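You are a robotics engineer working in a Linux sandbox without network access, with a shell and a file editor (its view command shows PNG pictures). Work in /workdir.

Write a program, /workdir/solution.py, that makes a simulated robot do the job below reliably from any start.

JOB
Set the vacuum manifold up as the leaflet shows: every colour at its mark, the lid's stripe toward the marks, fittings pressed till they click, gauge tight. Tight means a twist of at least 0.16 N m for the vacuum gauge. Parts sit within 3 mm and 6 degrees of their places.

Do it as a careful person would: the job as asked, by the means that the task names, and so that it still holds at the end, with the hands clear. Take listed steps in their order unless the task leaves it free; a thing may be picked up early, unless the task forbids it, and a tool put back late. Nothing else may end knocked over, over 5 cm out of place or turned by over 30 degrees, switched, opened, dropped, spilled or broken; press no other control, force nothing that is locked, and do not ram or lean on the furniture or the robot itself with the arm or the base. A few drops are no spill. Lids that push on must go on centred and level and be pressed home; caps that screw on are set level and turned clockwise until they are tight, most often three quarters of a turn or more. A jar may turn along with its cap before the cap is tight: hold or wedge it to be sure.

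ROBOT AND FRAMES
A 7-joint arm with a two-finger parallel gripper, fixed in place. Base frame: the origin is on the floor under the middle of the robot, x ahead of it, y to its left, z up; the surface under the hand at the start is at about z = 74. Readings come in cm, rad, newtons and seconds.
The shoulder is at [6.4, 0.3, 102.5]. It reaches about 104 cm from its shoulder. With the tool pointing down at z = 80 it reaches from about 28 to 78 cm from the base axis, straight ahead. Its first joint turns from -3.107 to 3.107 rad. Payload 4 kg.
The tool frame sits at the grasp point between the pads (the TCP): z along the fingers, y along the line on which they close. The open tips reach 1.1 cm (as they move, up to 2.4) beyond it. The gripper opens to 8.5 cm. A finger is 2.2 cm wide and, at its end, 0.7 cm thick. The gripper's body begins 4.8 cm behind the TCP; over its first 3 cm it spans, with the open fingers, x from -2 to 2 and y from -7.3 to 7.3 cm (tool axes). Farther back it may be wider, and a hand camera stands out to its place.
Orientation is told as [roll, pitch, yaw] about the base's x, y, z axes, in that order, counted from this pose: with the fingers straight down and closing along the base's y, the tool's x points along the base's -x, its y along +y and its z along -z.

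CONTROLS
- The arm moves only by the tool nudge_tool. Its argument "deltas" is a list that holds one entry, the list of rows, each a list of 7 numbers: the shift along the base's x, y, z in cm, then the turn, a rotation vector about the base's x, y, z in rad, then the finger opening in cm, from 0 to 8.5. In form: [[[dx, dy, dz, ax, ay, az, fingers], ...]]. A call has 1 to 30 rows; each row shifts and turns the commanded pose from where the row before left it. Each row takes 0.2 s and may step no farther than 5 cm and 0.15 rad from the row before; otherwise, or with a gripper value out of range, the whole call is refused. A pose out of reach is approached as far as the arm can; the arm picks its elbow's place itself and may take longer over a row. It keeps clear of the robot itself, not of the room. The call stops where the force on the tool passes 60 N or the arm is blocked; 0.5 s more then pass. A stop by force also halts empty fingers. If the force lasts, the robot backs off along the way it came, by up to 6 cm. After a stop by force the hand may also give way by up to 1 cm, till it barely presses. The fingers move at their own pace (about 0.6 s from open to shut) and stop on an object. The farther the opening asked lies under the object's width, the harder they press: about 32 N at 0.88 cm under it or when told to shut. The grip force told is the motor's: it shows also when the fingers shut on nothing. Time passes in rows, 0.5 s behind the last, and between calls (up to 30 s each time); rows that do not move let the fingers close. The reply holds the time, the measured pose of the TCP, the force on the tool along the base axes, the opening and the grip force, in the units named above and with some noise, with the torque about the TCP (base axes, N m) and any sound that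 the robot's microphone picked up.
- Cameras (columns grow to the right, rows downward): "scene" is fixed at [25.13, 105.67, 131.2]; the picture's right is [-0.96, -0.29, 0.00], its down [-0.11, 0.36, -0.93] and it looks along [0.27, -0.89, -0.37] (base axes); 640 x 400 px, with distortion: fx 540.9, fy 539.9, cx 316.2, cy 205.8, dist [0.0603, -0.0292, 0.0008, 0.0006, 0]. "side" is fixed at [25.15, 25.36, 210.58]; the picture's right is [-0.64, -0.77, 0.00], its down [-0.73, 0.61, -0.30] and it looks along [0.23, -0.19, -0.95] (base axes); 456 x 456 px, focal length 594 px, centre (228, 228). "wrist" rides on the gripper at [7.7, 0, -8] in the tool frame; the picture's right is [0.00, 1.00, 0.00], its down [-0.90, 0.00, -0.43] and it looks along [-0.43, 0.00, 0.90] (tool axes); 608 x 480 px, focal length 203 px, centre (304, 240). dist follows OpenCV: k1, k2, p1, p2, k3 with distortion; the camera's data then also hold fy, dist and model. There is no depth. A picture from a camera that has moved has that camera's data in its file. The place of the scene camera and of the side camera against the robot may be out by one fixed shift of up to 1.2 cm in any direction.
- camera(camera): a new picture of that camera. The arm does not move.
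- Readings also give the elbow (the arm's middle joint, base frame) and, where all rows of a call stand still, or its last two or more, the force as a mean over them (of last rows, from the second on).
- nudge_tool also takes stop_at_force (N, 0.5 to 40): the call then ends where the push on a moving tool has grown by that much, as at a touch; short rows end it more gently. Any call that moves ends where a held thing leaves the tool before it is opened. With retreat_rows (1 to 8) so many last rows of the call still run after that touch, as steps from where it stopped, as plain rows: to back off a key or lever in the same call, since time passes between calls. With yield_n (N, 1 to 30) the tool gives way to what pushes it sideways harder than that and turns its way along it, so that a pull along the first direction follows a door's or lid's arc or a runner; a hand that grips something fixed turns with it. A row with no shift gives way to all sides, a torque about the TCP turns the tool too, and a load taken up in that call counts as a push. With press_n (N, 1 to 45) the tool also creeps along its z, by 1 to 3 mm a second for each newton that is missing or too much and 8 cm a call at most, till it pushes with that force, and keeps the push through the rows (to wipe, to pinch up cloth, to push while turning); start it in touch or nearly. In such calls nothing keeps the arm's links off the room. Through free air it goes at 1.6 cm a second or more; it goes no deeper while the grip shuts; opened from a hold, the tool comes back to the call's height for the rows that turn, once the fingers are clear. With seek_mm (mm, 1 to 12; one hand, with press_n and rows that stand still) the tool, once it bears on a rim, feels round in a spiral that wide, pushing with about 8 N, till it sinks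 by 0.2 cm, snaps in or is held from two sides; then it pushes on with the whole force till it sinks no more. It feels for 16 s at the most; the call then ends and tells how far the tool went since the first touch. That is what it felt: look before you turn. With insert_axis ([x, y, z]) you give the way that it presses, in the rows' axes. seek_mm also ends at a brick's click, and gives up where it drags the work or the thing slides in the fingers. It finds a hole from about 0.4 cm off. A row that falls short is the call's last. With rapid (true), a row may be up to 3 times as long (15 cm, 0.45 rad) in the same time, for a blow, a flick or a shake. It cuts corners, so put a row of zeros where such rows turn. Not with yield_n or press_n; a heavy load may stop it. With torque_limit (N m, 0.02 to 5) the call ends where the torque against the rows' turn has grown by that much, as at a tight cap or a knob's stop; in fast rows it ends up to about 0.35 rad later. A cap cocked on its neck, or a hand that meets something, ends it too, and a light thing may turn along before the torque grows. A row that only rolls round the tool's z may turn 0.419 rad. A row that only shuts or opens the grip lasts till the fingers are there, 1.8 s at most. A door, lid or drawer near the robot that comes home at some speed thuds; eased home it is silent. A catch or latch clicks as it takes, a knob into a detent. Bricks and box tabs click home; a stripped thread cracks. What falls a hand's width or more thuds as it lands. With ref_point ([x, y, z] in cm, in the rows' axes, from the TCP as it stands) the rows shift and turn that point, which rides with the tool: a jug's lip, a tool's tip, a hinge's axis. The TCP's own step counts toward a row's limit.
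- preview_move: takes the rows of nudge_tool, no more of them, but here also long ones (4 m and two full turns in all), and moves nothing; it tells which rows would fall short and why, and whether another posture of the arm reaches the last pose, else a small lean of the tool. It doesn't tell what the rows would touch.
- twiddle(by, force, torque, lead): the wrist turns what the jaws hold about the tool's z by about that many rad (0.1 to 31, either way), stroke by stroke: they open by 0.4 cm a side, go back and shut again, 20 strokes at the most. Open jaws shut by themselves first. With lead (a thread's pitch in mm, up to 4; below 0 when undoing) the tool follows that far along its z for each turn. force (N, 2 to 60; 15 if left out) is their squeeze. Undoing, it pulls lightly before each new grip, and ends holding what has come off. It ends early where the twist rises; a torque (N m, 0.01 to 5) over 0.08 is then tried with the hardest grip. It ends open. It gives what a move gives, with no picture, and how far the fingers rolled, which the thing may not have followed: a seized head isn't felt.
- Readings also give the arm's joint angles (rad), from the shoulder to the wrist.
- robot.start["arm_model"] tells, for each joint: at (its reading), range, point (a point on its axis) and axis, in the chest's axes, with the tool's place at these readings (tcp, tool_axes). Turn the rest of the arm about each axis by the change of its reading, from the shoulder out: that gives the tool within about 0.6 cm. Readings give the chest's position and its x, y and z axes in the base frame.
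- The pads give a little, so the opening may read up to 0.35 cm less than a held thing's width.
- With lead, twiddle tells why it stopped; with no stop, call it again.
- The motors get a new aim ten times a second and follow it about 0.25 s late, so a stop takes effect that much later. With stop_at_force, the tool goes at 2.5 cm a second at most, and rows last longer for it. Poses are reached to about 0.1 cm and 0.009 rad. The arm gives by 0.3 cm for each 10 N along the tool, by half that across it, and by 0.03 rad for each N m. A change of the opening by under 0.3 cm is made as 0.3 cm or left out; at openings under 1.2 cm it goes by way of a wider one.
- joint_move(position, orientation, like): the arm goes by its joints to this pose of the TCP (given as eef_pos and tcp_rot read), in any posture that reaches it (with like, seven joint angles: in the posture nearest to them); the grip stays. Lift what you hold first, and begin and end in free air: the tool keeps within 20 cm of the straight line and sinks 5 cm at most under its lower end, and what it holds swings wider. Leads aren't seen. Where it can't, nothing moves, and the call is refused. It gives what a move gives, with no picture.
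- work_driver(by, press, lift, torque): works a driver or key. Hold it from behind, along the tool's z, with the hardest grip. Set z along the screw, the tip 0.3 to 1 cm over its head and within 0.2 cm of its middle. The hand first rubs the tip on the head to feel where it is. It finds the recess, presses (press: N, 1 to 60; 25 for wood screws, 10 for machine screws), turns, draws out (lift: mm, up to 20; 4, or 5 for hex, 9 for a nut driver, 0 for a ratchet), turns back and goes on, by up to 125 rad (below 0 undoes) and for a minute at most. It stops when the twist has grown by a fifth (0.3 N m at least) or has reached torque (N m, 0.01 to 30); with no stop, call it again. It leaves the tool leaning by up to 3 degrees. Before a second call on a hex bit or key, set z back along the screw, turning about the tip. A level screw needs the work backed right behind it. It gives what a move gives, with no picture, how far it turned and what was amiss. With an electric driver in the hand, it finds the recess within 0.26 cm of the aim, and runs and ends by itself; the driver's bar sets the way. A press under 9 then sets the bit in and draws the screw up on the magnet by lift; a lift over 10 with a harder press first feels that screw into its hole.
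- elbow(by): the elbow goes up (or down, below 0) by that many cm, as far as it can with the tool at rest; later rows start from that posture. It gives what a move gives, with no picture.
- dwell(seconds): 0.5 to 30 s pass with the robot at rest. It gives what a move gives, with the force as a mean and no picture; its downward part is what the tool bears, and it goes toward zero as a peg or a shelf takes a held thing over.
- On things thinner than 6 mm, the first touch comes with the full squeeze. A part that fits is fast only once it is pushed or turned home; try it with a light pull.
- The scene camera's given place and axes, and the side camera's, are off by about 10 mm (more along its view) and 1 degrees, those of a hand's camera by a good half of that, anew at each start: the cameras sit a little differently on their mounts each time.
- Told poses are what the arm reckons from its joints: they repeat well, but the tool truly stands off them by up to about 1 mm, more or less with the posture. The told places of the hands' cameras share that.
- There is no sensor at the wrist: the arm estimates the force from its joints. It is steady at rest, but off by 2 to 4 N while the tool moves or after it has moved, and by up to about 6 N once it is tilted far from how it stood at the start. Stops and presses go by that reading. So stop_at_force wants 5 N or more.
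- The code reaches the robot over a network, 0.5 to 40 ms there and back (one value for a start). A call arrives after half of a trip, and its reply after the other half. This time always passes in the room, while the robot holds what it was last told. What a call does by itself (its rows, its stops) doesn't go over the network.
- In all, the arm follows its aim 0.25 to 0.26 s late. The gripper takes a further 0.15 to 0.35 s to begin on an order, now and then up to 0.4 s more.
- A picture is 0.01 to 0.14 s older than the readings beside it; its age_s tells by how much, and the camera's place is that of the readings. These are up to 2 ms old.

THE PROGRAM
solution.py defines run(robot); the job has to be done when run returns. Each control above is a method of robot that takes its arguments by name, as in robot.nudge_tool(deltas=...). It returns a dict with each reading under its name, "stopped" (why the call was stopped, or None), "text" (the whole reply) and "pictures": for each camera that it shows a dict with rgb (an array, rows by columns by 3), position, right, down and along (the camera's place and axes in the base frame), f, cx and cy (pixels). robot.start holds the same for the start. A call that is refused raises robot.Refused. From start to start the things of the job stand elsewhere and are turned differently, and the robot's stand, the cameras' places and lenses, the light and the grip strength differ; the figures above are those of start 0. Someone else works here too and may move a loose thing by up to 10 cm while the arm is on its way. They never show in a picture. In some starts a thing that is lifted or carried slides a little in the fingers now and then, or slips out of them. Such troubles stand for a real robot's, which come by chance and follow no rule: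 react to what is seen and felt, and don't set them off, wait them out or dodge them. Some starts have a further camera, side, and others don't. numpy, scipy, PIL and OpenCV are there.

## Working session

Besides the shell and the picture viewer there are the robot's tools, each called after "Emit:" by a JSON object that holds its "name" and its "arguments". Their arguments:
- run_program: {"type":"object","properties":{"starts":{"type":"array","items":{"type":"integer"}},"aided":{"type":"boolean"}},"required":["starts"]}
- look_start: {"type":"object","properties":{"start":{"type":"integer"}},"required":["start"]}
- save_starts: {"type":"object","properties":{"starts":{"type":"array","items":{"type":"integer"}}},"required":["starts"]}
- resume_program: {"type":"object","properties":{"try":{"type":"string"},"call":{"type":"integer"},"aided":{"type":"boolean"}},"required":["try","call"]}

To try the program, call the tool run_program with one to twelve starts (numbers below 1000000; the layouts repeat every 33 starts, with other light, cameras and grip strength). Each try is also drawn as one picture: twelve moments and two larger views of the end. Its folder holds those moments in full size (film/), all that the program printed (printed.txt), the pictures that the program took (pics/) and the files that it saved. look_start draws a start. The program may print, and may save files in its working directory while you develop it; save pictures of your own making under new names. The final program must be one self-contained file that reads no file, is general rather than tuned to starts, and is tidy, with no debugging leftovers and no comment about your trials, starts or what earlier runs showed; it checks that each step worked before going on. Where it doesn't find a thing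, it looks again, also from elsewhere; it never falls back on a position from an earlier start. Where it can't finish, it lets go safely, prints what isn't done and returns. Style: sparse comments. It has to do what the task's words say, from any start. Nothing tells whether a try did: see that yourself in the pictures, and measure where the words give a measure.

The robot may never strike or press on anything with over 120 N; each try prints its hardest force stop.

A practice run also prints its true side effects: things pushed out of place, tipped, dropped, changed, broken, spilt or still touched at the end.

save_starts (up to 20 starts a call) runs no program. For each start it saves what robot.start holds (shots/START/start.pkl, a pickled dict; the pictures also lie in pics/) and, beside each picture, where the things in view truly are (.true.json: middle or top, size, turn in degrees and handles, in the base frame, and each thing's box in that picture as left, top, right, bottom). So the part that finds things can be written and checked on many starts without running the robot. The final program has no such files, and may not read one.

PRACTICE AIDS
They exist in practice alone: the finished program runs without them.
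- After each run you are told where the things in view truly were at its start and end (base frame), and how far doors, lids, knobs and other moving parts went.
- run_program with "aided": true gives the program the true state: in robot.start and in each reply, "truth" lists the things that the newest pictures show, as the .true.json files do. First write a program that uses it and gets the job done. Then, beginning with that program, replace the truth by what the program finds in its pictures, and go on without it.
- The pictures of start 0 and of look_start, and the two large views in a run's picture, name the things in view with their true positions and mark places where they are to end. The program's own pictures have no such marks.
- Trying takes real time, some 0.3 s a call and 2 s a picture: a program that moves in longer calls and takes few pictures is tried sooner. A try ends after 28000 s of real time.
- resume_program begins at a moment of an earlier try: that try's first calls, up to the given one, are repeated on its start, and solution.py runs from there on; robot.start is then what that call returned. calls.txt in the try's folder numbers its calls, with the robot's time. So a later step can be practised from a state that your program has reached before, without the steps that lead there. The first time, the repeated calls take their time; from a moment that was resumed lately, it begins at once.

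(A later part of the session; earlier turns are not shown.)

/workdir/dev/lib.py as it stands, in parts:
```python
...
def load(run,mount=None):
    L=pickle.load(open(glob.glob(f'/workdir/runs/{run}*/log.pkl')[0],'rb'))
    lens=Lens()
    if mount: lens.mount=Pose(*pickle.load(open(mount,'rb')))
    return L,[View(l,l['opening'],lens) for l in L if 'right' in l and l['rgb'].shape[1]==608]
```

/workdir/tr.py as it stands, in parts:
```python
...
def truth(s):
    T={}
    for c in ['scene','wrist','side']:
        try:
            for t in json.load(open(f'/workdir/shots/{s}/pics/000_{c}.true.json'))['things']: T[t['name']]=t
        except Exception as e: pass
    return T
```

```bash
cd /workdir; cat dev/lib.py dev/base.py dev/kin.py dev/mk.sh dev/g1.py dev/g2.py tr.py mont.py
```

```text
import sys,glob,pickle,os
sys.path.insert(0,'/workdir')
_ns={}
for _f in sorted(glob.glob('/workdir/src/[a-y]_*.py')):
    exec(compile(open(_f).read(),_f,'exec'),globals())
from mont import mont
np.set_printoptions(precision=3,suppress=True,linewidth=200)
def draw(view,items,centre=None,half=40,zoom=5,blockers=()):
    im=np.clip(view.rgb*255,0,255).astype(np.uint8)[:,:,::-1]
    if centre is None: c=view.centre; 
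    else: c=view.project(centre)[0]
    hx,hy=(half,half) if np.isscalar(half) else half
    M=np.array([[zoom,0,zoom*(hx-c[0])],[0,zoom,zoom*(hy-c[1])]],float)
    im=cv2.warpAffine(im,M,(int(2*hx*zoom),int(2*hy*zoom)),flags=cv2.INTER_CUBIC)
    for model,pose in items:
        P,uv,n,o=outline(model,pose,view,1.5,blockers)
        for u in uv@M[:,:2].T+M[:,2]: cv2.circle(im,(int(round(u[0])),int(round(u[1]))),1 if zoom>2 else 0,(255,0,255),-1)
    return im
from scipy.optimize import least_squares
def hull_dist(view,pts,uv):
    a=view.project(pts)[0]; o=cv2.convexHull(a.astype(np.float32),returnPoints=False).ravel(); a=a[o]
    s=np.roll(a,-1,0)-a; n=np.c_[s[:,1],-s[:,0]]/(np.linalg.norm(s,axis=1)[:,None]+1e-9)
    return (uv@n.T-(a*n).sum(1)).max(1)
def measure(fn,par,inst,sig=(1,1,1,.1,.1,.3),reaches=(5,3,2,2),blockers=(),psig=0.3,quiet=False):
    """inst: list of [pose, views, extra kwargs]"""
    names=list(par); p=np.array([par[k] for k in names],float); p0=p.copy(); sig=np.array(sig,float)
    poses=[i[0] for i in inst]
    for reach in reaches:
        obs=[]
        for j,i in enumerate(inst):
            m=fn(**dict(zip(names,p)),**(i[2] if len(i)>2 else {}))
            for v in i[1]:
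                P,uv,n,o=outline(m,poses[j],v,1.5,blockers)
                if not len(uv): continue
                off,s=find_edges(m,v,uv,n,o,reach); k=s>0.4
                obs.append((j,v,(uv+n*off[:,None])[k],o[k]))
        def res(x):
            out=[(x[:len(p)]-p0)/psig]; ms=[fn(**dict(zip(names,x[:len(p)])),**(i[2] if len(i)>2 else {})) for i in inst]
            T=[poses[j].moved(x[len(p)+6*j:len(p)+6*j+6]) for j in range(len(inst))]
            for j in range(len(inst)): out.append(x[len(p)+6*j:len(p)+6*j+6]/sig)
            for j,v,uv,o in obs:
                for k in set(o): out.append(hull_dist(v,T[j](ms[j][k].points),uv[o==k]))
            return np.concatenate(out)
        r=least_squares(res,np.r_[p,np.zeros(6*len(inst))],loss='cauchy',f_scale=reach/4,max_nfev=12,diff_step=None)
        p=r.x[:len(p)]; poses=[poses[j].moved(r.x[len(p)+6*j:len(p)+6*j+6]) for j in range(len(inst))]
    if not quiet:
        print({k:round(float(v),3) for k,v in zip(names,p)},'mad %.2f'%np.median(np.abs(r.fun)))
        for q in poses: print('   ',q.p,'yaw %.1f'%np.degrees(q.yaw),'z',q.R[:,2])
    return dict(zip(names,p)),poses
def load(run,mount=None):
    L=pickle.load(open(glob.glob(f'/workdir/runs/{run}*/log.pkl')[0],'rb'))
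    lens=Lens()
    if mount: lens.mount=Pose(*pickle.load(open(mount,'rb')))
    return L,[View(l,l['opening'],lens) for l in L if 'right' in l and l['rgb'].shape[1]==608]
import math, time, pickle
import numpy as np
import cv2
from scipy.spatial.transform import Rotation as Rot

R0 = np.diag([-1.0, 1.0, -1.0])
def rz(a): return Rot.from_rotvec([0, 0, a]).as_matrix()
def ry(a): return Rot.from_rotvec([0, a, 0]).as_matrix()
def rx(a): return Rot.from_rotvec([a, 0, 0]).as_matrix()
def pose_of(r):
    return np.array(r["eef_pos"], float), Rot.from_euler("xyz", r["tcp_rot"]).as_matrix() @ R0

class Arm:
    def __init__(s, robot):
        s.r = robot; s.take(robot.start); s.g = 8.5; s.n = 0; s.log = []
    def take(s, rep):
        s.last = rep; s.p, s.R = pose_of(rep); return rep
    def rows(s, p, R, g=None, step=4.0, turn=0.13):
        g = s.g if g is None else g
        d = np.array(p, float) - s.p; w = Rot.from_matrix(R @ s.R.T).as_rotvec()
        n = max(1, int(np.ceil(max(np.linalg.norm(d) / step, np.linalg.norm(w) / turn))))
        return [[*(d / n), *(w / n), g]] * n
    def go(s, p=None, R=None, g=None, step=4.0, turn=0.13, show=False, **kw):
        p = s.p if p is None else p; R = s.R if R is None else R
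        rows = s.rows(p, R, g, step, turn)
        if g is not None: s.g = g
        for i in range(0, len(rows), 30):
            rep = s.take(s.r.nudge_tool(deltas=[[list(map(float, r)) for r in rows[i:i+30]]], **kw))
            if rep["stopped"]: break
        err = np.linalg.norm(s.p - p); ea = Rot.from_matrix(R @ s.R.T).magnitude()
        print("go", np.round(p, 2), "err %.2f %.3f" % (err, ea), "F", rep["force"], "op", rep["opening"], rep["gripper_force"], "q", rep["joint angles"], rep["stopped"], list(rep.get("pictures", {})))
        if show: print(rep["text"])
        return rep
    def pic(s, cam="wrist", tag=""):
        rep = s.r.camera(camera=cam); p = dict(rep["pictures"][cam])
        p["tag"] = tag; p["tcp"] = s.p.copy(); p["R"] = s.R.copy(); p["opening"] = s.last["opening"]; p["truth"] = rep.get("truth")
        s.log.append(p); return p
    def save(s):
        pickle.dump(s.log, open("log.pkl", "wb"))
SHOULDER = np.array([6.0, 0.0, 102.49])
UPPER, FORE, HAND = 42.08, 31.44, 30.95
QLO = np.array([-3.054, -2.199, -3.054, 0.035, -3.054, -2.042, -3.054])
QHI = np.array([3.054, 2.199, 3.054, 2.53, 3.054, 2.042, 3.054])
def wrap(a): return (a + np.pi) % (2 * np.pi) - np.pi
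def _rot(a, i, j):
    M = np.tile(np.eye(3), (len(a), 1, 1)); c, s = np.cos(a), np.sin(a)
    M[:, i, i] = c; M[:, j, j] = c; M[:, i, j] = -s; M[:, j, i] = s
    return M
def postures(p, R, swivel=np.linspace(-1.4, 1.4, 29)):
    W = p - HAND * R[:, 2]; d = np.linalg.norm(W - SHOULDER)
    if d > UPPER + FORE - 0.3 or d < 24.5: return np.zeros((0, 7)), np.zeros(0)
    u = (W - SHOULDER) / d
    a = (UPPER**2 - FORE**2 + d * d) / (2 * d); h = np.sqrt(UPPER**2 - a * a)
    v = np.array([0, 0, 1.0]) - u[2] * u; v /= np.linalg.norm(v)
    E = a * u + h * (np.cos(swivel)[:, None] * v + np.sin(swivel)[:, None] * np.cross(u, v))
    e = E / UPPER; f = (W - SHOULDER - E) / FORE
    q1 = np.arctan2(e[:, 1], e[:, 0]); q2 = np.arccos(e[:, 2])
    A = _rot(q1, 0, 1) @ _rot(q2, 2, 0); fl = np.einsum("nji,nj->ni", A, f)
    q3 = np.arctan2(-fl[:, 1], fl[:, 0]); q4 = np.arccos(np.clip(fl[:, 2], -1, 1))
    M = (A @ _rot(-q3, 0, 1) @ _rot(q4, 2, 0)).transpose(0, 2, 1) @ (R * [-1, -1, 1])
    q5 = -np.arctan2(M[:, 1, 2], M[:, 0, 2]); q6 = np.arccos(np.clip(M[:, 2, 2], -1, 1)); q7 = -np.arctan2(M[:, 2, 1], -M[:, 2, 0])
    Q = np.vstack([np.c_[q1, q2, q3, q4, q5, q6, q7], np.c_[q1, q2, q3, q4, wrap(q5 + np.pi), -q6, wrap(q7 + np.pi)]])
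    return Q, np.r_[swivel, swivel]
def margin(Q): return np.minimum(Q - QLO, QHI - Q).min(axis=-1)
def tool(azim, tilt=0.0, spin=np.pi): return rz(azim) @ ry(-tilt) @ rz(spin) @ R0
def jump(A, p, R):
    Q, sw = postures(np.array(p, float), R)
    if not len(Q): print("no ik", p); return False
    q0 = np.array(A.last["joint angles"])
    cost = -4 * np.minimum(margin(Q), 0.35) + 0.5 * np.abs(sw) + 0.05 * np.abs(Q - q0).sum(1)
    q = Q[np.argmin(cost)]
    e = Rot.from_matrix(R @ R0.T).as_euler("xyz")
    try:
        t = A.last["clock"]
        rep = A.take(A.r.joint_move(position=[float(x) for x in p], orientation=[float(x) for x in e], like=[float(x) for x in q]))
        print("jump", np.round(p, 1), "want", np.round(q, 2), "got", np.round(rep["joint angles"], 2), "err %.2f %.3f dt %.1f" % (np.linalg.norm(A.p - p), Rot.from_matrix(R @ A.R.T).magnitude(), rep["clock"] - t), rep["stopped"])
        return True
    except A.r.Refused as ex:
        print("refused", np.round(p, 1), np.round(q, 2), ex); return False
#!/bin/bash
cd /workdir/dev; cat "$@" > /workdir/solution.py; python3 -m py_compile /workdir/solution.py
from lib import *
L,V=load('005','mount1.pkl')
def lid(pitch=3.3,rh=.22,rp=.55,zp=0.8,sx=9.6,s0=1.9,s1=2.4,lx=11.2,ly=2.9):
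    m=[Shape(corners((-lx,-ly,0),(lx,ly,0)),'pale',normal=Z),Shape(corners((-sx,-s0,0),(sx,-s1,0)),'orange',normal=Z,on=0)]
    for k in range(6):
        m+=[Shape(ring(rh,zp,(k-2.5)*pitch),'darker',normal=Z,on=0),Shape(ring(rp,zp,(k-2.5)*pitch),'any',normal=Z,on=0)]
    return m
p,q=measure(lid,dict(pitch=3.3,rh=.22,rp=.55,zp=0.8,sx=9.6,s0=1.9,s1=2.4,lx=11.2,ly=2.9),[[flat([64,-41.2,77.0],deg(-88)),[V[i] for i in (17,18,29,28)]]],sig=(1,1,1,.001,.001,.1))
ims=[draw(V[i],[(lid(**p),q[0])],q[0].p,(190,110),2) for i in (17,18)]
def rack(lx=10.55,ly=2.25,h=3.0,pitch=3.3,rh=.85,tx=.3,ty=1.1,th=7.9):
    m=[Shape(corners((-lx,-ly,0),(lx,ly,h)),'dark'),Shape(corners((-tx,-ty,h),(tx,ty,th)),'darker',on=0)]
    return m+[Shape(ring(rh,h,(k-2.5)*pitch),'darker',normal=Z,on=0) for k in range(6)]
r0=Pose([81.5,-45.6,74.8],turn(Z*deg(-32))@turn(Y*deg(5)))
p,q=measure(rack,dict(lx=10.55,ly=2.25,h=3.0,pitch=3.3,rh=.85,tx=.3,ty=1.1,th=7.9),[[r0,[V[i] for i in (19,20,13,18)]]],reaches=(10,8,5,3,2),psig=.5)
ims+=[draw(V[i],[(rack(**p),q[0])],q[0].p,(190,110),2) for i in (19,20)]
def gauge(r=2.0,z0=1.6,z1=3.6,rd=1.8,rs=.5):
    return [drum('dark',z0,z1,r),Shape(ring(rd,z1),'lighter',normal=Z,on=0),drum('any',0,z0,rs)]
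a=V[12].on_plane(np.array([534-315/1.4,380-297/1.4]),79.0); print(a)
p,q=measure(gauge,dict(r=2.0,z0=1.6,z1=3.9,rd=1.8,rs=.5),[[flat([a[0],a[1],75.1]),[V[i] for i in (12,13,14,15,17,18)]]],reaches=(10,8,5,3,2),sig=(1,1,.001,.001,.001,.001))
ims+=[draw(V[i],[(gauge(**p),q[0])],q[0].p+2*Z,(76,44),5) for i in (13,14)]
v=V[16]; ims+=[draw(v,[([Shape(s,'any') for s in finger_solids(8.53)],v.tool)],v.tool([0,0,-1.5]),(190,110),2)]
v.free[:]=1; ims[-1]=draw(v,[([Shape(s,'any')],v.tool) for s in finger_solids(8.53)],v.tool([0,0,-1.5]),(190,110),2)
def nut(rh=.5,a=1.0,zb=-0.8,b=2.0):
    return [Shape(corners((-b,-b,zb),(b,b,zb)),'dark',normal=Z),Shape(ring(rh,0),'darker',normal=Z,on=0)]
a=V[28].on_plane(np.array([514-295/1.5,340-281/1.5]),80.5); print(a)
p,q=measure(nut,dict(rh=.5,zb=-0.8,b=2.0),[[flat(a,deg(-100)),[V[i] for i in (28,29,31)]]],reaches=(10,8,5,3,2),sig=(1,1,1,.001,.001,.1))
ims+=[draw(V[i],[(nut(**p),q[0])],q[0].p,(76,44),5) for i in (28,)]
mk=[Shape(corners(((k-2.5)*3.3-1.03,-.73,0),((k-2.5)*3.3+1.03,.73,0)),c,normal=Z) for k,c in enumerate(['red','yellow','green','dark','blue','purple'])]
f=fit_free(mk,flat([66.9,-6.3,74.8],deg(-100)),[V[i] for i in (29,30,31)],tilt=.001,reaches=(10,8,5,3,2)); print(f.pose.p,np.degrees(f.pose.yaw),f.score,f.pose.inv()(q[0].p))
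mont(ims,2,'../v/a.png')
from lib import *
L,V=load('005','mount1.pkl')
L4,V4=load('004','mount1.pkl')
def lying(c,head,roll=0,pitch=0,mid=1.6):
    R=turn(Z*deg(head))@turn(Y*deg(90-pitch))@turn(Z*deg(roll)); return Pose(np.array(c)-mid*R[:,2],R)
def stop(rt=.2,z1=.8,rb=.6,z2=2.2,rf=.55,z3=3.2,w=1.2,wt=.15,w0=.9,w1=2.1,c='red'):
    return [drum('pale',0,z1,rt),drum(c,z1,z2,rb),drum('pale',z2,z3,rf),Shape(corners((.5,-wt,w0),(w,wt,w1)),c)]
inst=[[flat([55.4,12.1,75.5],PI),[V[i] for i in (21,22,23)],dict(c='red')],
      [lying([58.7,23.9,75.7],200,-80),[V[i] for i in (25,26)],dict(c='yellow')],
      [lying([53.4,24.5,75.7],-77,-80),[V[i] for i in (23,24,25,26)],dict(c='blue')]]
for i in inst[1:]:
    best=max((fit_free(stop(**i[2]),i[0]*Pose(R=turn(Z*deg(r))),i[1],tilt=.3,spin=.3,reaches=(6,4,3,2)) for r in (0,160)),key=lambda f:f.score); i[0]=best.pose
p,q=measure(stop,dict(rt=.2,z1=.8,rb=.6,z2=2.2,rf=.55,z3=3.2,w=1.2,wt=.15,w0=.9,w1=2.1),inst)
print([x.R[:,0] for x in q])
ims=[draw(V[i],[(stop(**p,**inst[k][2]),q[k])],q[k]([0,0,1.6]),38,5) for k,i in ((0,21),(0,22),(1,25),(2,24))]
def col(rt=.2,z1=.8,r1=.35,z2=1.4,rb=.78,z3=4.3,z4=6.55,z5=6.8,rf=.95,z6=7.0,c='red'):
    return [drum('pale',0,z1,rt),drum('pale',z1,z2,r1,rb),drum('pale',z2,z3,rb),drum(c,z3,z4,rb),drum(c,z5,z6,rf)]
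inst=[[lying([47.8,20.9,74.8],-67,0,2,3.5),[V[i] for i in (23,24,25)],dict(c='red')],
      [lying([48.8,13.3,75.2],-41,0,14,3.5),[V[i] for i in (21,22,23,24)],dict(c='green')],
      [lying([60.4,14.2,75.9],-115,0,2,3.5),[V[i] for i in (21,22,25,26)],dict(c='yellow')]]
for i in inst:
    best=max((fit_free(col(**i[2]),i[0].moved(np.r_[0,0,0,0,0,deg(r)])+(i[0].R[:,2]-turn(Z*deg(r))@i[0].R[:,2])*3.5,i[1],tilt=.3,spin=.3,reaches=(8,6,4,3,2)) for r in (-16,-8,0,8,16)),key=lambda f:f.score); i[0]=best.pose
p,q=measure(col,dict(rt=.2,z1=.8,r1=.35,z2=1.4,rb=.78,z3=4.3,z4=6.55,z5=6.8,rf=.95,z6=7.0),inst)
print([x([0,0,3.5]) for x in q])
ims+=[draw(V[i],[(col(**p,**inst[k][2]),q[k])],q[k]([0,0,3.5]),h,190/h) for k,i,h in ((0,24,76),(1,22,120),(1,23,50))]
def tube(r=.8,z1=4.6,z2=7.2,c='red'):
    return [drum('pale',2.6,z1,r),drum(c,z1,z2,r),drum('any',z2,7.6,r)]
inst=[[flat([71.7,y,75.4]),[V[27],V4[8],V4[9]],dict(c=c)] for y,c in ((24.7,'red'),(20.5,'green'),(16.3,'purple'))]
p,q=measure(tube,dict(r=.8,z1=4.8,z2=7.2),inst,sig=(1,1,.001,.001,.001,.001))
ims+=[draw(V[27],[(tube(**p,**inst[k][2]),q[k]) for k in range(3)],q[1]([0,0,5]),76,2.5)]
def tray(x1=8.3,x2=16.3,z0=2.3,z1=4.4,z2=3.6,r0=.25,r1=.85,r2=.9,w0=1.2,w1=1.6,w2=1.5,l0=10.3,l1=10.3,l2=10.3,pitch=4.2):
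    m=[Shape(corners((x-w,-l,z),(x+w,l,z)),'lighter',normal=Z) for x,z,w,l in ((0,z0,w0,l0),(x1,z1,w1,l1),(x2,z2,w2,l2))]
    for k in range(5): m+=[Shape(ring(r0,z0,0,(k-2)*pitch),'darker',normal=Z,on=0),Shape(ring(r1,z1,x1,(k-2)*pitch),'darker',normal=Z,on=1)]
    return m
p,q=measure(tray,dict(x1=8.3,x2=16.3,z0=2.3,z1=4.4,z2=3.6,r0=.25,r1=.85,w0=1.2,w1=1.6,w2=1.5,l0=10.3,l1=10.3,l2=10.3,pitch=4.2),[[flat([55.4,20.5,74]),[V[i] for i in (21,23,25,26,27)]+V4[7:10]]],sig=(1,1,.001,.001,.001,.1),reaches=(8,6,4,3,2,2))
ims+=[draw(v,[(tray(**p),q[0])],q[0]([7,0,3]),150,1.26) for v in (V[21],V[25],V[27],V4[9])]
def plug(rt=.2,z1=.8,rb=.6): return [drum('dark',0,z1,rt),drum('dark',z1,2.4,rb)]
i=max((fit_free(plug(),lying([46.6,-26.8,74.6],h,0,0,1.2),[V[16]],shift=(1,1,.01),tilt=.3,reaches=(6,4,3,2)) for h in range(0,360,30)),key=lambda f:f.score)
p,q=measure(plug,dict(rt=.2,z1=.8,rb=.6),[[i.pose,[V[16],V[28],V[30]]]]); print(q[0]([0,0,1.2]))
ims+=[draw(V[16],[(plug(**p),q[0])],q[0]([0,0,1.2]),38,5)]
def tray2(z0=2.3,z1=2.7,r0=.25,r1=.5,w0=1.2,w1=2,d=6.5):
    return [Shape(corners((-w0,-w0,z0),(w0,w0,z0)),'lighter',normal=Z),Shape(corners((-w1,-d-w1,z1),(w1,-d+w1,z1)),'lighter',normal=Z),Shape(ring(r0,z0),'darker',normal=Z,on=0),Shape(ring(r1,z1,0,-d),'darker',normal=Z,on=1)]
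a=V[12].on_plane(np.array([534-429/1.4,380-403/1.4]),76.3);b=V[12].on_plane(np.array([534-220/1.4,380-415/1.4]),76.7); print(a,b)
p,q=measure(tray2,dict(z0=2.3,z1=2.7,r0=.25,r1=.5,w0=1.2,w1=2,d=a[1]-b[1]),[[flat([a[0],a[1],74]),[V[i] for i in (12,13,14,15,17,18)]]],sig=(1,1,.001,.001,.001,.1),reaches=(8,6,4,3,2,2))
ims+=[draw(V[i],[(tray2(**p),q[0])],q[0]([0,-3,2]),95,2) for i in (12,18)]
mont(ims,5,'../v/a.png')
import json
def truth(s):
    T={}
    for c in ['scene','wrist','side']:
        try:
            for t in json.load(open(f'/workdir/shots/{s}/pics/000_{c}.true.json'))['things']: T[t['name']]=t
        except Exception as e: pass
    return T
import sys,cv2,numpy as np
def mont(ims,cols,out,scale=1,rot=False,crop=None,labels=None):
    a=[]
    for k,i in enumerate(ims):
        if isinstance(i,str): i=cv2.imread(i)
        if crop: i=i[crop[1]:crop[3],crop[0]:crop[2]]
        if rot: i=cv2.rotate(i,cv2.ROTATE_180)
        i=cv2.resize(i,None,fx=scale,fy=scale,interpolation=cv2.INTER_CUBIC if scale>=1 else cv2.INTER_AREA)
        if labels: cv2.putText(i,str(labels[k]),(4,18),0,0.6,(0,0,255),2)
        a.append(i)
    h=max(i.shape[0] for i in a); w=max(i.shape[1] for i in a)
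    a=[np.pad(i,((0,h-i.shape[0]),(0,w-i.shape[1]),(0,0))) for i in a]
    while len(a)%cols: a.append(a[0]*0)
    cv2.imwrite(out,np.vstack([np.hstack(a[i:i+cols]) for i in range(0,len(a),cols)]))
```

View /workdir/start0/pics/000_scene.png

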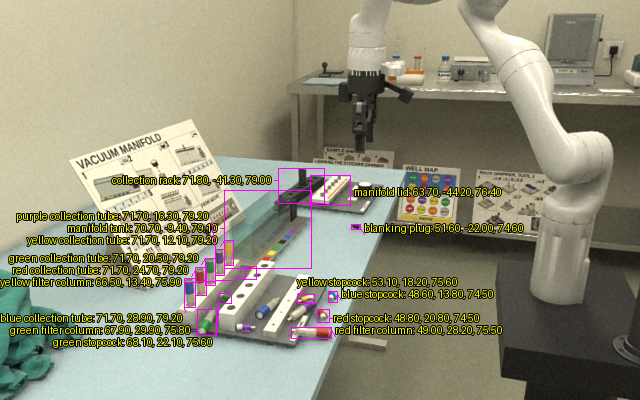

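View /workdir/start0/pics/000_wrist.png

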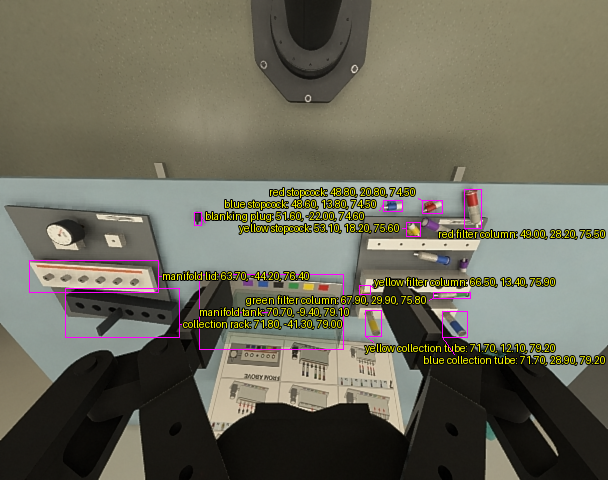

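```bash
cd /workdir; cat dev/cal1.py dev/ex2.py; python3 -c "
from tr import truth
for k,v in truth(1).items(): print(k,v)
"; cat runs/005*/printed.txt | tail -30
```

```text
from lib import *
from scipy.optimize import least_squares
L=pickle.load(open('/workdir/runs/005_start1/log.pkl','rb'))
lens=Lens(); lens.mount=MOUNT*Pose([-0.63,0.18,-0.54],turn([0.002,0.001,0.007]))
V=[View(l,8.53,lens) for l in L]; print(lens.table)
cols=['red','yellow','green','dark','blue','purple']
def marks(a=1.0,b=0.8,pitch=3.3): return [Shape(corners(((k-2.5)*pitch-a,-b,0),((k-2.5)*pitch+a,b,0)),c,normal=Z) for k,c in enumerate(cols)]
pose=flat([64.42,-7.0,74.85],deg(-93.4))
for mode in (0,1):
  if mode==1:
    for v,l in zip(V,L): v.tool=Pose(l['tcp'],l['R'])
  for it in range(3):
    obs=[]
    m=marks()
    for v in V[:12]:
        f=fit_free(m,pose,[v],tilt=0.002,shift=(1,1,0.1),reaches=(6,4,3,2))
        P,uv,n,o=outline(m,f.pose,v); off,s=find_edges(m,v,uv,n,o,2.5)
        k=s>0.5; obs.append((v,P[k],uv[k]+n[k]*off[k,None],n[k],o[k]))
    def res(x):
        lens2=lens.mount*Pose(x[:3],turn(x[3:6])); ps=pose.moved(np.r_[x[6:9],0,0,x[9]]); out=[]
        for v,P,uv,n,o in obs:
            c=np.c_[(o-2.5)*3.3,0*o,0*o]
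            Q=c*(1+x[12])+(P-c)*[1+x[10],1+x[11],1]
            out.append(((v.project(ps(Q),v.tool*lens2)[0]-uv)*n).sum(1))
        return np.concatenate(out)
    r=least_squares(res,np.zeros(13),loss='soft_l1',f_scale=0.5); x=r.x
    lens.mount=lens.mount*Pose(x[:3],turn(x[3:6])); pose=pose.moved(np.r_[x[6:9],0,0,x[9]])
  d=MOUNT.inv()*lens.mount
  print(mode,'mount',lens.mount.p,rotvec(d.R),'pose',pose.p,np.degrees(pose.yaw),x[10:]*[1,.8,3.3]+[1,.8,3.3],'mad',np.median(np.abs(r.fun)))
  for v in V[:12]:
    f=fit_free(marks(1+x[10],.8*(1+x[11]),3.3*(1+x[12])),pose,[v],tilt=0.0001,spin=0.1,shift=(1,1,1),reaches=(3,2,2)); print('  ',f.pose.p-pose.p,'%.2f %.2f %d'%(np.degrees(f.pose.yaw-pose.yaw),f.score,f.count))
  if mode==0: pickle.dump((lens.mount.p,lens.mount.R),open('/workdir/dev/mount1.pkl','wb'))
D = np.radians
def look(A, T, R, off, tag, back=6):
    p = np.array(T, float) - R @ np.array(off, float)
    up = p + [0, 0, back]
    if jump(A, up, R):
        A.go(p, R, stop_at_force=None) if False else A.go(p, R)
        A.pic(tag=tag)
        A.go(up, R)
def run(robot):
    A = Arm(robot)
    M = np.array([64.2, -6.5, 74.5])
    for az, tl, sp, off in [(0,0,180,(5,0,16)),(0,0,120,(5,0,16)),(0,0,240,(5,0,16)),(0,0,60,(7,3,15)),(0,0,300,(7,-3,15)),(0,0,20,(7,0,14)),
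                            (0,30,30,(4,0,9)),(0,30,-30,(4,0,9)),(0,45,180,(2,0,14)),(40,40,0,(6,0,8)),(-40,40,0,(6,0,8)),(0,20,90,(12,0,14))]:
        R = tool(D(az), D(tl), D(sp)); p = M - R @ np.array(off, float)
        if jump(A, p, R): A.pic(tag="cal")
    G = [52.5, -41, 77]
    look(A, G, tool(0, 0, D(180)), (7.7, 0, 6), "gauge top")
    look(A, G, tool(D(-10), D(40), 0), (1.8, 0, 4), "gauge side")
    look(A, G, tool(D(-80), D(40), 0), (1.8, 0, 4), "gauge side")
    look(A, G, tool(D(60), D(40), 0), (1.8, 0, 4), "gauge side")
    look(A, [47.7, -30.3, 74.6], tool(0, 0, D(180)), (5, 0, 3), "plug")
    look(A, [64, -41.2, 76.4], tool(0, 0, D(180)), (6, 0, 5), "lid")
    look(A, [64, -41.2, 76.4], tool(D(-100), D(30), 0), (4, 0, 3), "lid")
    look(A, [81.5, -45.6, 80], tool(D(-30), D(45), D(180)), (3, 0, 7), "rack", 3)
    look(A, [81.5, -45.6, 80], tool(D(0), D(45), D(0)), (3, 0, 9), "rack", 3)
    look(A, [55.4, 12.1, 77.1], tool(D(70), D(38), 0), (1.2, 0, 3), "stop")
    look(A, [55.4, 12.1, 77.1], tool(D(-20), D(38), 0), (1.2, 0, 3), "stop")
    look(A, [55.4, 12.1, 77.1], tool(0, 0, D(180)), (7.7, 0, 4), "stop")
    look(A, [47.8, 20.9, 74.8], tool(0, 0, D(180)), (6, 0, 4), "col")
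    look(A, [58.7, 23.9, 75.6], tool(0, 0, D(180)), (6, 0, 5), "stop")
    look(A, [53.5, 24.5, 75.6], tool(0, 0, D(100)), (6, 0, 5), "stop")
    look(A, [71.7, 20.5, 80], tool(D(-10), D(35), 0), (1, 0, 5), "tubes")
    look(A, [69, -23, 80], tool(D(-10), D(0), D(150)), (7.7, 0, 8), "port")
    look(A, [69, -23, 80], tool(D(20), D(40), 0), (1, 0, 5), "port")
    look(A, [69, -7, 84], tool(D(0), D(0), D(180)), (7.7, 0, 5), "tank")
    look(A, [68, -7, 82], tool(D(20), D(40), D(0)), (0, 0, 9), "tank")
    for y in (-6, -12):
        look(A, [83.3, y, 79.5], tool(D(0), D(40), D(180)), (2, 0, 4.5), "leaf", 6)
    look(A, [87.5, -19, 86.5], tool(D(0), D(60), D(180)), (2, 0, 4.5), "leaf", 6)
    A.save()
manifold tank {'name': 'manifold tank', 'centre': [68.4, -10.3, 79.1], 'size': [31.0, 11.0, 10.2], 'yaw': -93.0, 'tilt': 0, 'foot_top_z': [74.0, 84.2], 'box': [174, 166, 303, 218]}
collection rack {'name': 'collection rack', 'centre': [81.5, -45.6, 78.8], 'size': [21.1, 4.5, 7.9], 'yaw': -32.0, 'tilt': 5, 'foot_top_z': [74.0, 83.5], 'box': [353, 103, 408, 181]}
manifold lid {'name': 'manifold lid', 'centre': [64.0, -41.2, 76.4], 'size': [22.4, 5.8, 2.7], 'yaw': -88.0, 'tilt': 0, 'foot_top_z': [75.1, 77.8], 'box': [321, 194, 419, 222]}
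red collection tube {'name': 'red collection tube', 'centre': [71.7, 24.7, 79.2], 'size': [1.6, 1.6, 7.6], 'yaw': -90.0, 'tilt': 0, 'foot_top_z': [75.4, 83.0], 'box': [82, 168, 96, 183]}
yellow collection tube {'name': 'yellow collection tube', 'centre': [71.7, 12.1, 79.2], 'size': [1.6, 1.6, 7.6], 'yaw': -90.0, 'tilt': 0, 'foot_top_z': [75.4, 83.0], 'box': [138, 167, 148, 182]}
green collection tube {'name': 'green collection tube', 'centre': [71.7, 20.5, 79.2], 'size': [1.6, 1.6, 7.6], 'yaw': -90.0, 'tilt': 0, 'foot_top_z': [75.4, 83.0], 'box': [101, 168, 113, 183]}
blue collection tube {'name': 'blue collection tube', 'centre': [71.7, 28.9, 79.2], 'size': [1.6, 1.6, 7.6], 'yaw': -90.0, 'tilt': 0, 'foot_top_z': [75.4, 83.0], 'box': [64, 169, 78, 183]}
purple collection tube {'name': 'purple collection tube', 'centre': [71.7, 16.3, 79.2], 'size': [1.6, 1.6, 7.6], 'yaw': -90.0, 'tilt': 0, 'foot_top_z': [75.4, 83.0], 'box': [119, 168, 131, 183]}
red stopcock {'name': 'red stopcock', 'centre': [55.4, 12.1, 77.1], 'size': [1.2, 1.8, 3.2], 'yaw': -90.0, 'tilt': 0, 'foot_top_z': [75.5, 78.7], 'box': [140, 241, 147, 251]}
red filter column {'name': 'red filter column', 'centre': [47.8, 20.9, 74.8], 'size': [1.9, 1.9, 7.0], 'yaw': -157.0, 'tilt': 88, 'foot_top_z': [73.3, 76.3], 'box': [91, 272, 122, 287]}
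yellow stopcock {'name': 'yellow stopcock', 'centre': [58.7, 23.9, 75.6], 'size': [1.2, 1.8, 3.2], 'yaw': -70.0, 'tilt': 90, 'foot_top_z': [74.7, 76.5], 'box': [90, 229, 99, 242]}
yellow filter column {'name': 'yellow filter column', 'centre': [60.4, 14.2, 75.9], 'size': [1.9, 1.9, 7.0], 'yaw': -20.0, 'tilt': 88, 'foot_top_z': [74.6, 77.2], 'box': [123, 220, 151, 236]}
green stopcock {'name': 'green stopcock', 'centre': [69.2, 24.2, 75.6], 'size': [1.2, 1.8, 3.2], 'yaw': -2.0, 'tilt': 90, 'foot_top_z': [74.7, 76.5], 'box': [89, 190, 103, 196]}
green filter column {'name': 'green filter column', 'centre': [48.8, 13.3, 75.2], 'size': [1.9, 1.9, 7.0], 'yaw': -179.0, 'tilt': 76, 'foot_top_z': [73.3, 77.2], 'box': [128, 262, 152, 287]}
blanking plug {'name': 'blanking plug', 'centre': [47.7, -30.3, 74.6], 'size': [1.2, 1.2, 2.4], 'yaw': 74.0, 'tilt': 90, 'foot_top_z': [74.0, 75.2], 'box': [322, 275, 333, 282]}
blue stopcock {'name': 'blue stopcock', 'centre': [53.5, 24.5, 75.6], 'size': [1.2, 1.8, 3.2], 'yaw': 13.0, 'tilt': 90, 'foot_top_z': [74.8, 76.5], 'box': [84, 252, 99, 261]}
jump [52.7 23.9 86.6] want [ 0.47  0.68  0.    1.49 -0.    0.97 -0.47] got [ 0.47  0.68  0.    1.49 -0.    0.97 -0.47] err 0.04 0.002 dt 1.8 None
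go [52.7 23.9 80.6] err 0.10 0.002 F [-0.2, 1.3, 1.5] op 8.53 0.0 q [0.471, 0.768, 0.002, 1.539, -0.002, 0.836, -0.469] None []
go [52.7 23.9 86.6] err 0.04 0.000 F [-0.9, -1.1, 2.5] op 8.53 0.2 q [0.471, 0.681, 0.002, 1.489, -0.002, 0.972, -0.469] None []
jump [52.5 30.4 86.6] want [ 0.58  0.74  0.    1.36 -0.    1.04 -1.98] got [ 0.59  0.74  0.02  1.36 -0.02  1.04 -1.96] err 0.07 0.003 dt 5.1 None
go [52.46 30.41 80.6 ] err 0.05 0.007 F [-1.5, -0.3, 2.4] op 8.53 0.1 q [0.574, 0.827, 0.0, 1.41, -0.007, 0.908, -1.969] None []
go [52.46 30.41 86.6 ] err 0.06 0.008 F [-0.1, -0.5, 0.6] op 8.53 0.1 q [0.585, 0.74, 0.01, 1.363, -0.003, 1.038, -1.965] None []
jump [69.7 20.9 90.7] want [ 0.48  0.69 -0.    1.52 -2.4  -0.54 -1.22] got [ 0.46  0.69 -0.02  1.52 -2.39 -0.54 -1.23] err 0.06 0.004 dt 7.7 None
go [69.68 20.86 84.67] err 0.09 0.006 F [-0.2, -1.2, 1.3] op 8.53 0.1 q [0.527, 0.787, 0.082, 1.569, -2.302, -0.417, -1.37] None []
go [69.68 20.86 90.67] err 0.12 0.004 F [-0.8, -1.6, -1.0] op 8.53 0.0 q [0.457, 0.696, -0.033, 1.517, -2.374, -0.56, -1.243] None []
jump [ 63.1 -18.1  94. ] want [-0.31  0.77 -0.    1.04  0.    1.32 -0.39] got [-0.29  0.77  0.04  1.05 -0.03  1.32 -0.37] err 0.12 0.003 dt 7.5 None
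go [ 63.1  -18.05  88.  ] err 0.13 0.004 F [-0.5, -0.5, 1.0] op 8.53 0.1 q [-0.302, 0.829, 0.012, 1.136, -0.01, 1.182, -0.384] None []
go [ 63.1  -18.05  94.  ] err 0.08 0.002 F [-1.6, 1.2, 1.7] op 8.53 0.0 q [-0.302, 0.77, 0.017, 1.047, -0.012, 1.323, -0.382] None []
jump [ 66.7 -23.8  90.5] want [-0.63  0.72 -0.    1.54 -0.97  0.7  -1.45] got [-0.62  0.72  0.02  1.54 -0.99  0.72 -1.44] err 0.07 0.005 dt 3.8 None
go [ 66.7  -23.84  84.47] err 0.10 0.005 F [-2.7, -0.8, 0.7] op 8.53 0.1 q [-0.677, 0.819, -0.075, 1.585, -1.073, 0.588, -1.274] None []
go [ 66.7  -23.84  90.47] err 0.08 0.006 F [-1.9, -0.5, 0.6] op 8.53 0.1 q [-0.623, 0.717, 0.012, 1.539, -0.972, 0.709, -1.456] None []
jump [61.3 -7.  95. ] want [-0.13  0.66 -0.    1.22  0.    1.26  0.13] got [-0.13  0.66 -0.    1.22  0.    1.26  0.13] err 0.03 0.001 dt 5.3 None
go [61.3 -7.  89. ] err 0.07 0.003 F [-1.2, 0.8, 2.4] op 8.53 0.1 q [-0.131, 0.721, -0.003, 1.318, 0.003, 1.107, 0.126] None []
go [61.3 -7.  95. ] err 0.12 0.003 F [0.3, -0.2, 1.7] op 8.53 0.1 q [-0.129, 0.656, -0.003, 1.23, 0.002, 1.251, 0.124] None []
jump [62.6 -9.  94.9] want [-0.39  0.45 -0.    1.88 -1.09  0.51 -1.49] got [-0.37  0.45  0.03  1.88 -1.1   0.52 -1.48] err 0.05 0.004 dt 5.3 None
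go [62.56 -8.98 88.89] err 0.08 0.003 F [-0.6, 0.3, 0.0] op 8.53 0.0 q [-0.494, 0.571, -0.138, 1.946, -1.354, 0.386, -1.162] None []
go [62.56 -8.98 94.89] err 0.03 0.008 F [-2.3, 0.0, 0.6] op 8.53 0.0 q [-0.41, 0.452, -0.012, 1.887, -1.1, 0.517, -1.473] None []
jump [78.9 -6.  87.7] want [-0.11  0.79  0.    1.51 -0.45  0.17  0.53] got [-0.12  0.79 -0.    1.51 -0.42  0.17  0.5 ] err 0.06 0.005 dt 6.5 None
go [78.88 -6.   81.66] err 0.54 0.007 F [0.6, -2.2, 5.4] op 8.53 0.8 q [-0.182, 0.887, -0.106, 1.525, -0.407, 0.042, 0.545] None []
go [78.88 -6.   87.66] err 0.43 0.008 F [-1.3, -0.2, 0.6] op 8.53 0.0 q [-0.122, 0.791, -0.017, 1.52, -0.41, 0.145, 0.503] None []
jump [ 78.9 -12.   87.7] want [-0.22  0.8   0.    1.47 -0.67  0.23  0.83] got [-0.24  0.81 -0.02  1.47 -0.63  0.23  0.8 ] err 0.07 0.002 dt 1.4 None
go [ 78.88 -12.    81.66] err 0.19 0.002 F [-1.5, -0.4, 2.0] op 8.53 0.1 q [-0.314, 0.911, -0.154, 1.492, -0.621, 0.079, 0.866] None []
go [ 78.88 -12.    87.66] err 0.13 0.000 F [-1.3, -1.7, -0.2] op 8.53 0.1 q [-0.243, 0.805, -0.03, 1.473, -0.614, 0.22, 0.789] None []
jump [ 82.6 -19.   93. ] want [-0.36  0.83  0.    1.53 -2.19  0.39  2.42] got [-0.38  0.83 -0.01  1.52 -2.17  0.38  2.4 ] err 0.07 0.005 dt 5.4 None
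go [ 82.6  -19.    87.02] err 0.06 0.009 F [-2.8, -1.3, 0.7] op 8.53 0.1 q [-0.302, 0.939, 0.101, 1.55, -2.379, 0.517, 2.564] None []
go [ 82.6  -19.    93.02] err 0.08 0.005 F [-1.0, -1.7, 1.0] op 8.53 0.0 q [-0.375, 0.833, -0.009, 1.524, -2.168, 0.387, 2.403] None []
```

```bash
cd /workdir; python3 -c "
from tr import truth
import numpy as np,pickle
for s in range(33):
    T=truth(s); t=T['manifold tank']; r=T['collection rack']; l=T['manifold lid']; pl=T.get('blanking plug')
    a=np.radians(t['yaw']); ex=np.array([np.cos(a),np.sin(a)]); ey=np.array([-ex[1],ex[0]])
    o=np.array(t['centre'][:2])-3.07*ex+0.36*ey; g=o+16*ex; sh=np.array([6,0])
    d=np.array(r['centre'][:2])-sh
    st=pickle.load(open(f'shots/{s}/start.pkl','rb'))
    far=max(np.linalg.norm(np.array(v['centre'][:2])-sh) for k,v in T.items() if 'stopcock' in k or 'column' in k)
    tb=max(np.linalg.norm(np.array(v['centre'][:2])-sh) for k,v in T.items() if 'tube' in k)
    print(s,t['foot_top_z'][0],'row',o.round(0),int(t['yaw']),'port d %.0f'%np.linalg.norm(g-sh),'| rack',np.round(r['centre'][:2]),'d %.0f'%np.linalg.norm(d),'rel %d'%((r['yaw']-np.degrees(np.arctan2(d[1],d[0]))+90)%180-90),'t',r['tilt'],'| lid d %.0f'%np.linalg.norm(np.array(l['centre'][:2])-sh),int(l['yaw']),l['tilt'],'| parts %.0f tubes %.0f'%(far,tb),np.round(st['eef_pos']),np.round(st['joint angles'][:3],1))
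"
```

```text
0 74.0 row [71. -6.] -94 port d 68 | rack [ 72. -41.] d 78 rel -68 t 0 | lid d 73 -94 0 | parts 69 tubes 72 [ 46.  -2. 103.] [ 2.2 -0.9  1.4]
1 74.0 row [69. -7.] -93 port d 66 | rack [ 82. -46.] d 88 rel 0 t 5 | lid d 71 -88 0 | parts 68 tubes 72 [ 36.  28. 108.] [ 0.6  0.3 -0.1]
2 74.0 row [62.  9.] -102 port d 53 | rack [ 66. -33.] d 68 rel 31 t 5 | lid d 55 3 0 | parts 65 tubes 71 [ 42.  18. 111.] [ 0.1  0.3 -0.5]
3 74.0 row [ 54. -12.] -85 port d 57 | rack [ 67. -50.] d 79 rel -4 t 6 | lid d 65 -87 0 | parts 54 tubes 56 [ 28.  33. 102.] [ 1.   0.2 -0. ]
4 74.0 row [61.  8.] -91 port d 55 | rack [ 68. -31.] d 70 rel 79 t 0 | lid d 58 -82 0 | parts 74 tubes 71 [ 51.  -3. 100.] [0.5 0.4 0.8]
5 74.0 row [63. -2.] -68 port d 65 | rack [ 77. -38.] d 81 rel -7 t 5 | lid d 66 -91 0 | parts 73 tubes 70 [ 50.   3. 101.] [-0.5  0.5 -0.9]
6 74.0 row [68. -6.] -91 port d 65 | rack [ 72. -38.] d 77 rel -54 t 0 | lid d 68 90 0 | parts 62 tubes 67 [ 42. -18. 110.] [-0.2  0.2  0.4]
7 74.0 row [64.  4.] -84 port d 61 | rack [ 71. -31.] d 72 rel -66 t 0 | lid d 63 -101 0 | parts 69 tubes 72 [ 46.   5. 110.] [-0.7  0.6 -1.5]
8 74.0 row [61. -8.] -83 port d 62 | rack [ 66. -41.] d 72 rel -60 t 0 | lid d 64 -87 0 | parts 61 tubes 63 [ 45.   1. 106.] [ 2.2 -0.8  1.4]
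9 74.0 row [62.  3.] -92 port d 57 | rack [ 66. -29.] d 66 rel -54 t 0 | lid d 58 -96 0 | parts 60 tubes 68 [ 45.  -2. 108.] [0.9 0.6 1.6]
10 74.0 row [55.  3.] -87 port d 52 | rack [ 67. -26.] d 66 rel 31 t 4 | lid d 52 -86 0 | parts 56 tubes 64 [ 34.  31. 104.] [ 0.8  0.3 -0. ]
11 74.0 row [72. -1.] -92 port d 68 | rack [ 74. -40.] d 79 rel -68 t 0 | lid d 68 102 0 | parts 70 tubes 74 [ 44.  14. 110.] [-0.4  0.4 -1.2]
12 74.0 row [61. -7.] -100 port d 57 | rack [ 70. -46.] d 79 rel 7 t 5 | lid d 64 -92 0 | parts 66 tubes 63 [ 26.  38. 107.] [ 1.   0.3 -0. ]
13 74.0 row [63. -6.] -67 port d 66 | rack [ 70. -46.] d 79 rel -55 t 0 | lid d 72 -91 0 | parts 64 tubes 67 [ 44.  13. 104.] [-0.4  0.4 -1.1]
14 74.0 row [62. -2.] -92 port d 59 | rack [ 70. -33.] d 71 rel 12 t 4 | lid d 57 -92 0 | parts 67 tubes 65 [ 45.  -7. 107.] [0.2 0.2 0.4]
15 74.0 row [ 74. -12.] -98 port d 71 | rack [ 88. -50.] d 96 rel 74 t 4 | lid d 81 -84 0 | parts 70 tubes 75 [ 46.  15. 107.] [-0.2  0.4 -0.9]
16 74.0 row [68. -1.] -89 port d 65 | rack [ 77. -41.] d 82 rel 77 t 0 | lid d 68 -90 0 | parts 74 tubes 74 [ 47.  17. 101.] [-0.1  0.4 -0.7]
17 74.0 row [57.  8.] -103 port d 48 | rack [ 62. -28.] d 62 rel -88 t 0 | lid d 53 -96 0 | parts 66 tubes 67 [ 38.  26. 111.] [ 0.6  0.2 -0.1]
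18 74.0 row [65.  3.] -86 port d 61 | rack [ 76. -31.] d 77 rel 21 t 4 | lid d 60 -93 0 | parts 62 tubes 72 [ 46.  -7. 109.] [0.1 0.2 0.4]
19 74.0 row [ 72. -11.] -91 port d 71 | rack [ 76. -46.] d 84 rel -70 t 0 | lid d 75 -96 0 | parts 64 tubes 70 [ 44.  13. 103.] [-0.4  0.4 -1.1]
20 74.0 row [66. -4.] -91 port d 63 | rack [ 77. -37.] d 80 rel 52 t 4 | lid d 65 -90 0 | parts 61 tubes 70 [ 46.   2. 107.] [-0.8  0.7 -1.6]
21 74.0 row [65.  3.] -84 port d 62 | rack [ 77. -32.] d 78 rel 32 t 4 | lid d 62 -86 0 | parts 65 tubes 72 [ 30.  35. 105.] [ 1.   0.3 -0. ]
22 74.0 row [64. -3.] -88 port d 61 | rack [ 77. -43.] d 83 rel 39 t 5 | lid d 67 -88 0 | parts 67 tubes 70 [ 32.  33. 110.] [0.9 0.3 0. ]
23 74.0 row [71. -6.] -76 port d 72 | rack [ 81. -41.] d 85 rel 7 t 5 | lid d 72 -86 0 | parts 66 tubes 72 [ 39.  25. 111.] [ 0.6  0.2 -0.1]
24 74.0 row [60. -2.] -95 port d 56 | rack [ 71. -42.] d 78 rel 26 t 5 | lid d 62 -91 0 | parts 61 tubes 65 [ 45.  -0. 109.] [-0.9  0.6 -1.6]
25 74.0 row [67. -2.] 93 port d 62 | rack [ 76. -32.] d 77 rel 58 t 5 | lid d 60 -89 0 | parts 75 tubes 72 [ 48.  -4. 104.] [ 2.2 -0.8  1.4]
26 74.0 row [ 67. -12.] -106 port d 63 | rack [ 73. -53.] d 85 rel -16 t 7 | lid d 70 -91 0 | parts 62 tubes 65 [ 29.  35. 108.] [ 1.   0.3 -0. ]
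27 74.0 row [71. -3.] -85 port d 69 | rack [ 77. -40.] d 82 rel -58 t 0 | lid d 74 -88 0 | parts 70 tubes 74 [ 34.  32. 101.] [ 0.8  0.3 -0. ]
28 74.0 row [54.  3.] 72 port d 56 | rack [ 56. -29.] d 58 rel -59 t 0 | lid d 49 -92 0 | parts 66 tubes 67 [ 37.  28. 108.] [ 0.6  0.3 -0.2]
29 74.0 row [ 55. -12.] -88 port d 57 | rack [ 58. -46.] d 70 rel -40 t 0 | lid d 63 -86 0 | parts 53 tubes 56 [ 46.   4. 103.] [-0.7  0.4 -1.1]
30 74.0 row [63. -3.] -96 port d 58 | rack [ 66. -41.] d 73 rel 88 t 0 | lid d 61 -93 0 | parts 59 tubes 64 [ 47.  27. 106.] [ 0.4  0.5 -0.3]
31 74.0 row [62. -8.] -92 port d 60 | rack [ 70. -44.] d 78 rel -16 t 7 | lid d 66 -80 0 | parts 55 tubes 63 [ 36.  29. 104.] [ 0.7  0.3 -0.1]
32 74.0 row [ 68. -12.] -87 port d 69 | rack [ 80. -48.] d 89 rel 13 t 4 | lid d 75 -86 0 | parts 65 tubes 70 [ 50. -22. 105.] [-0.1  0.5  0.6]
```

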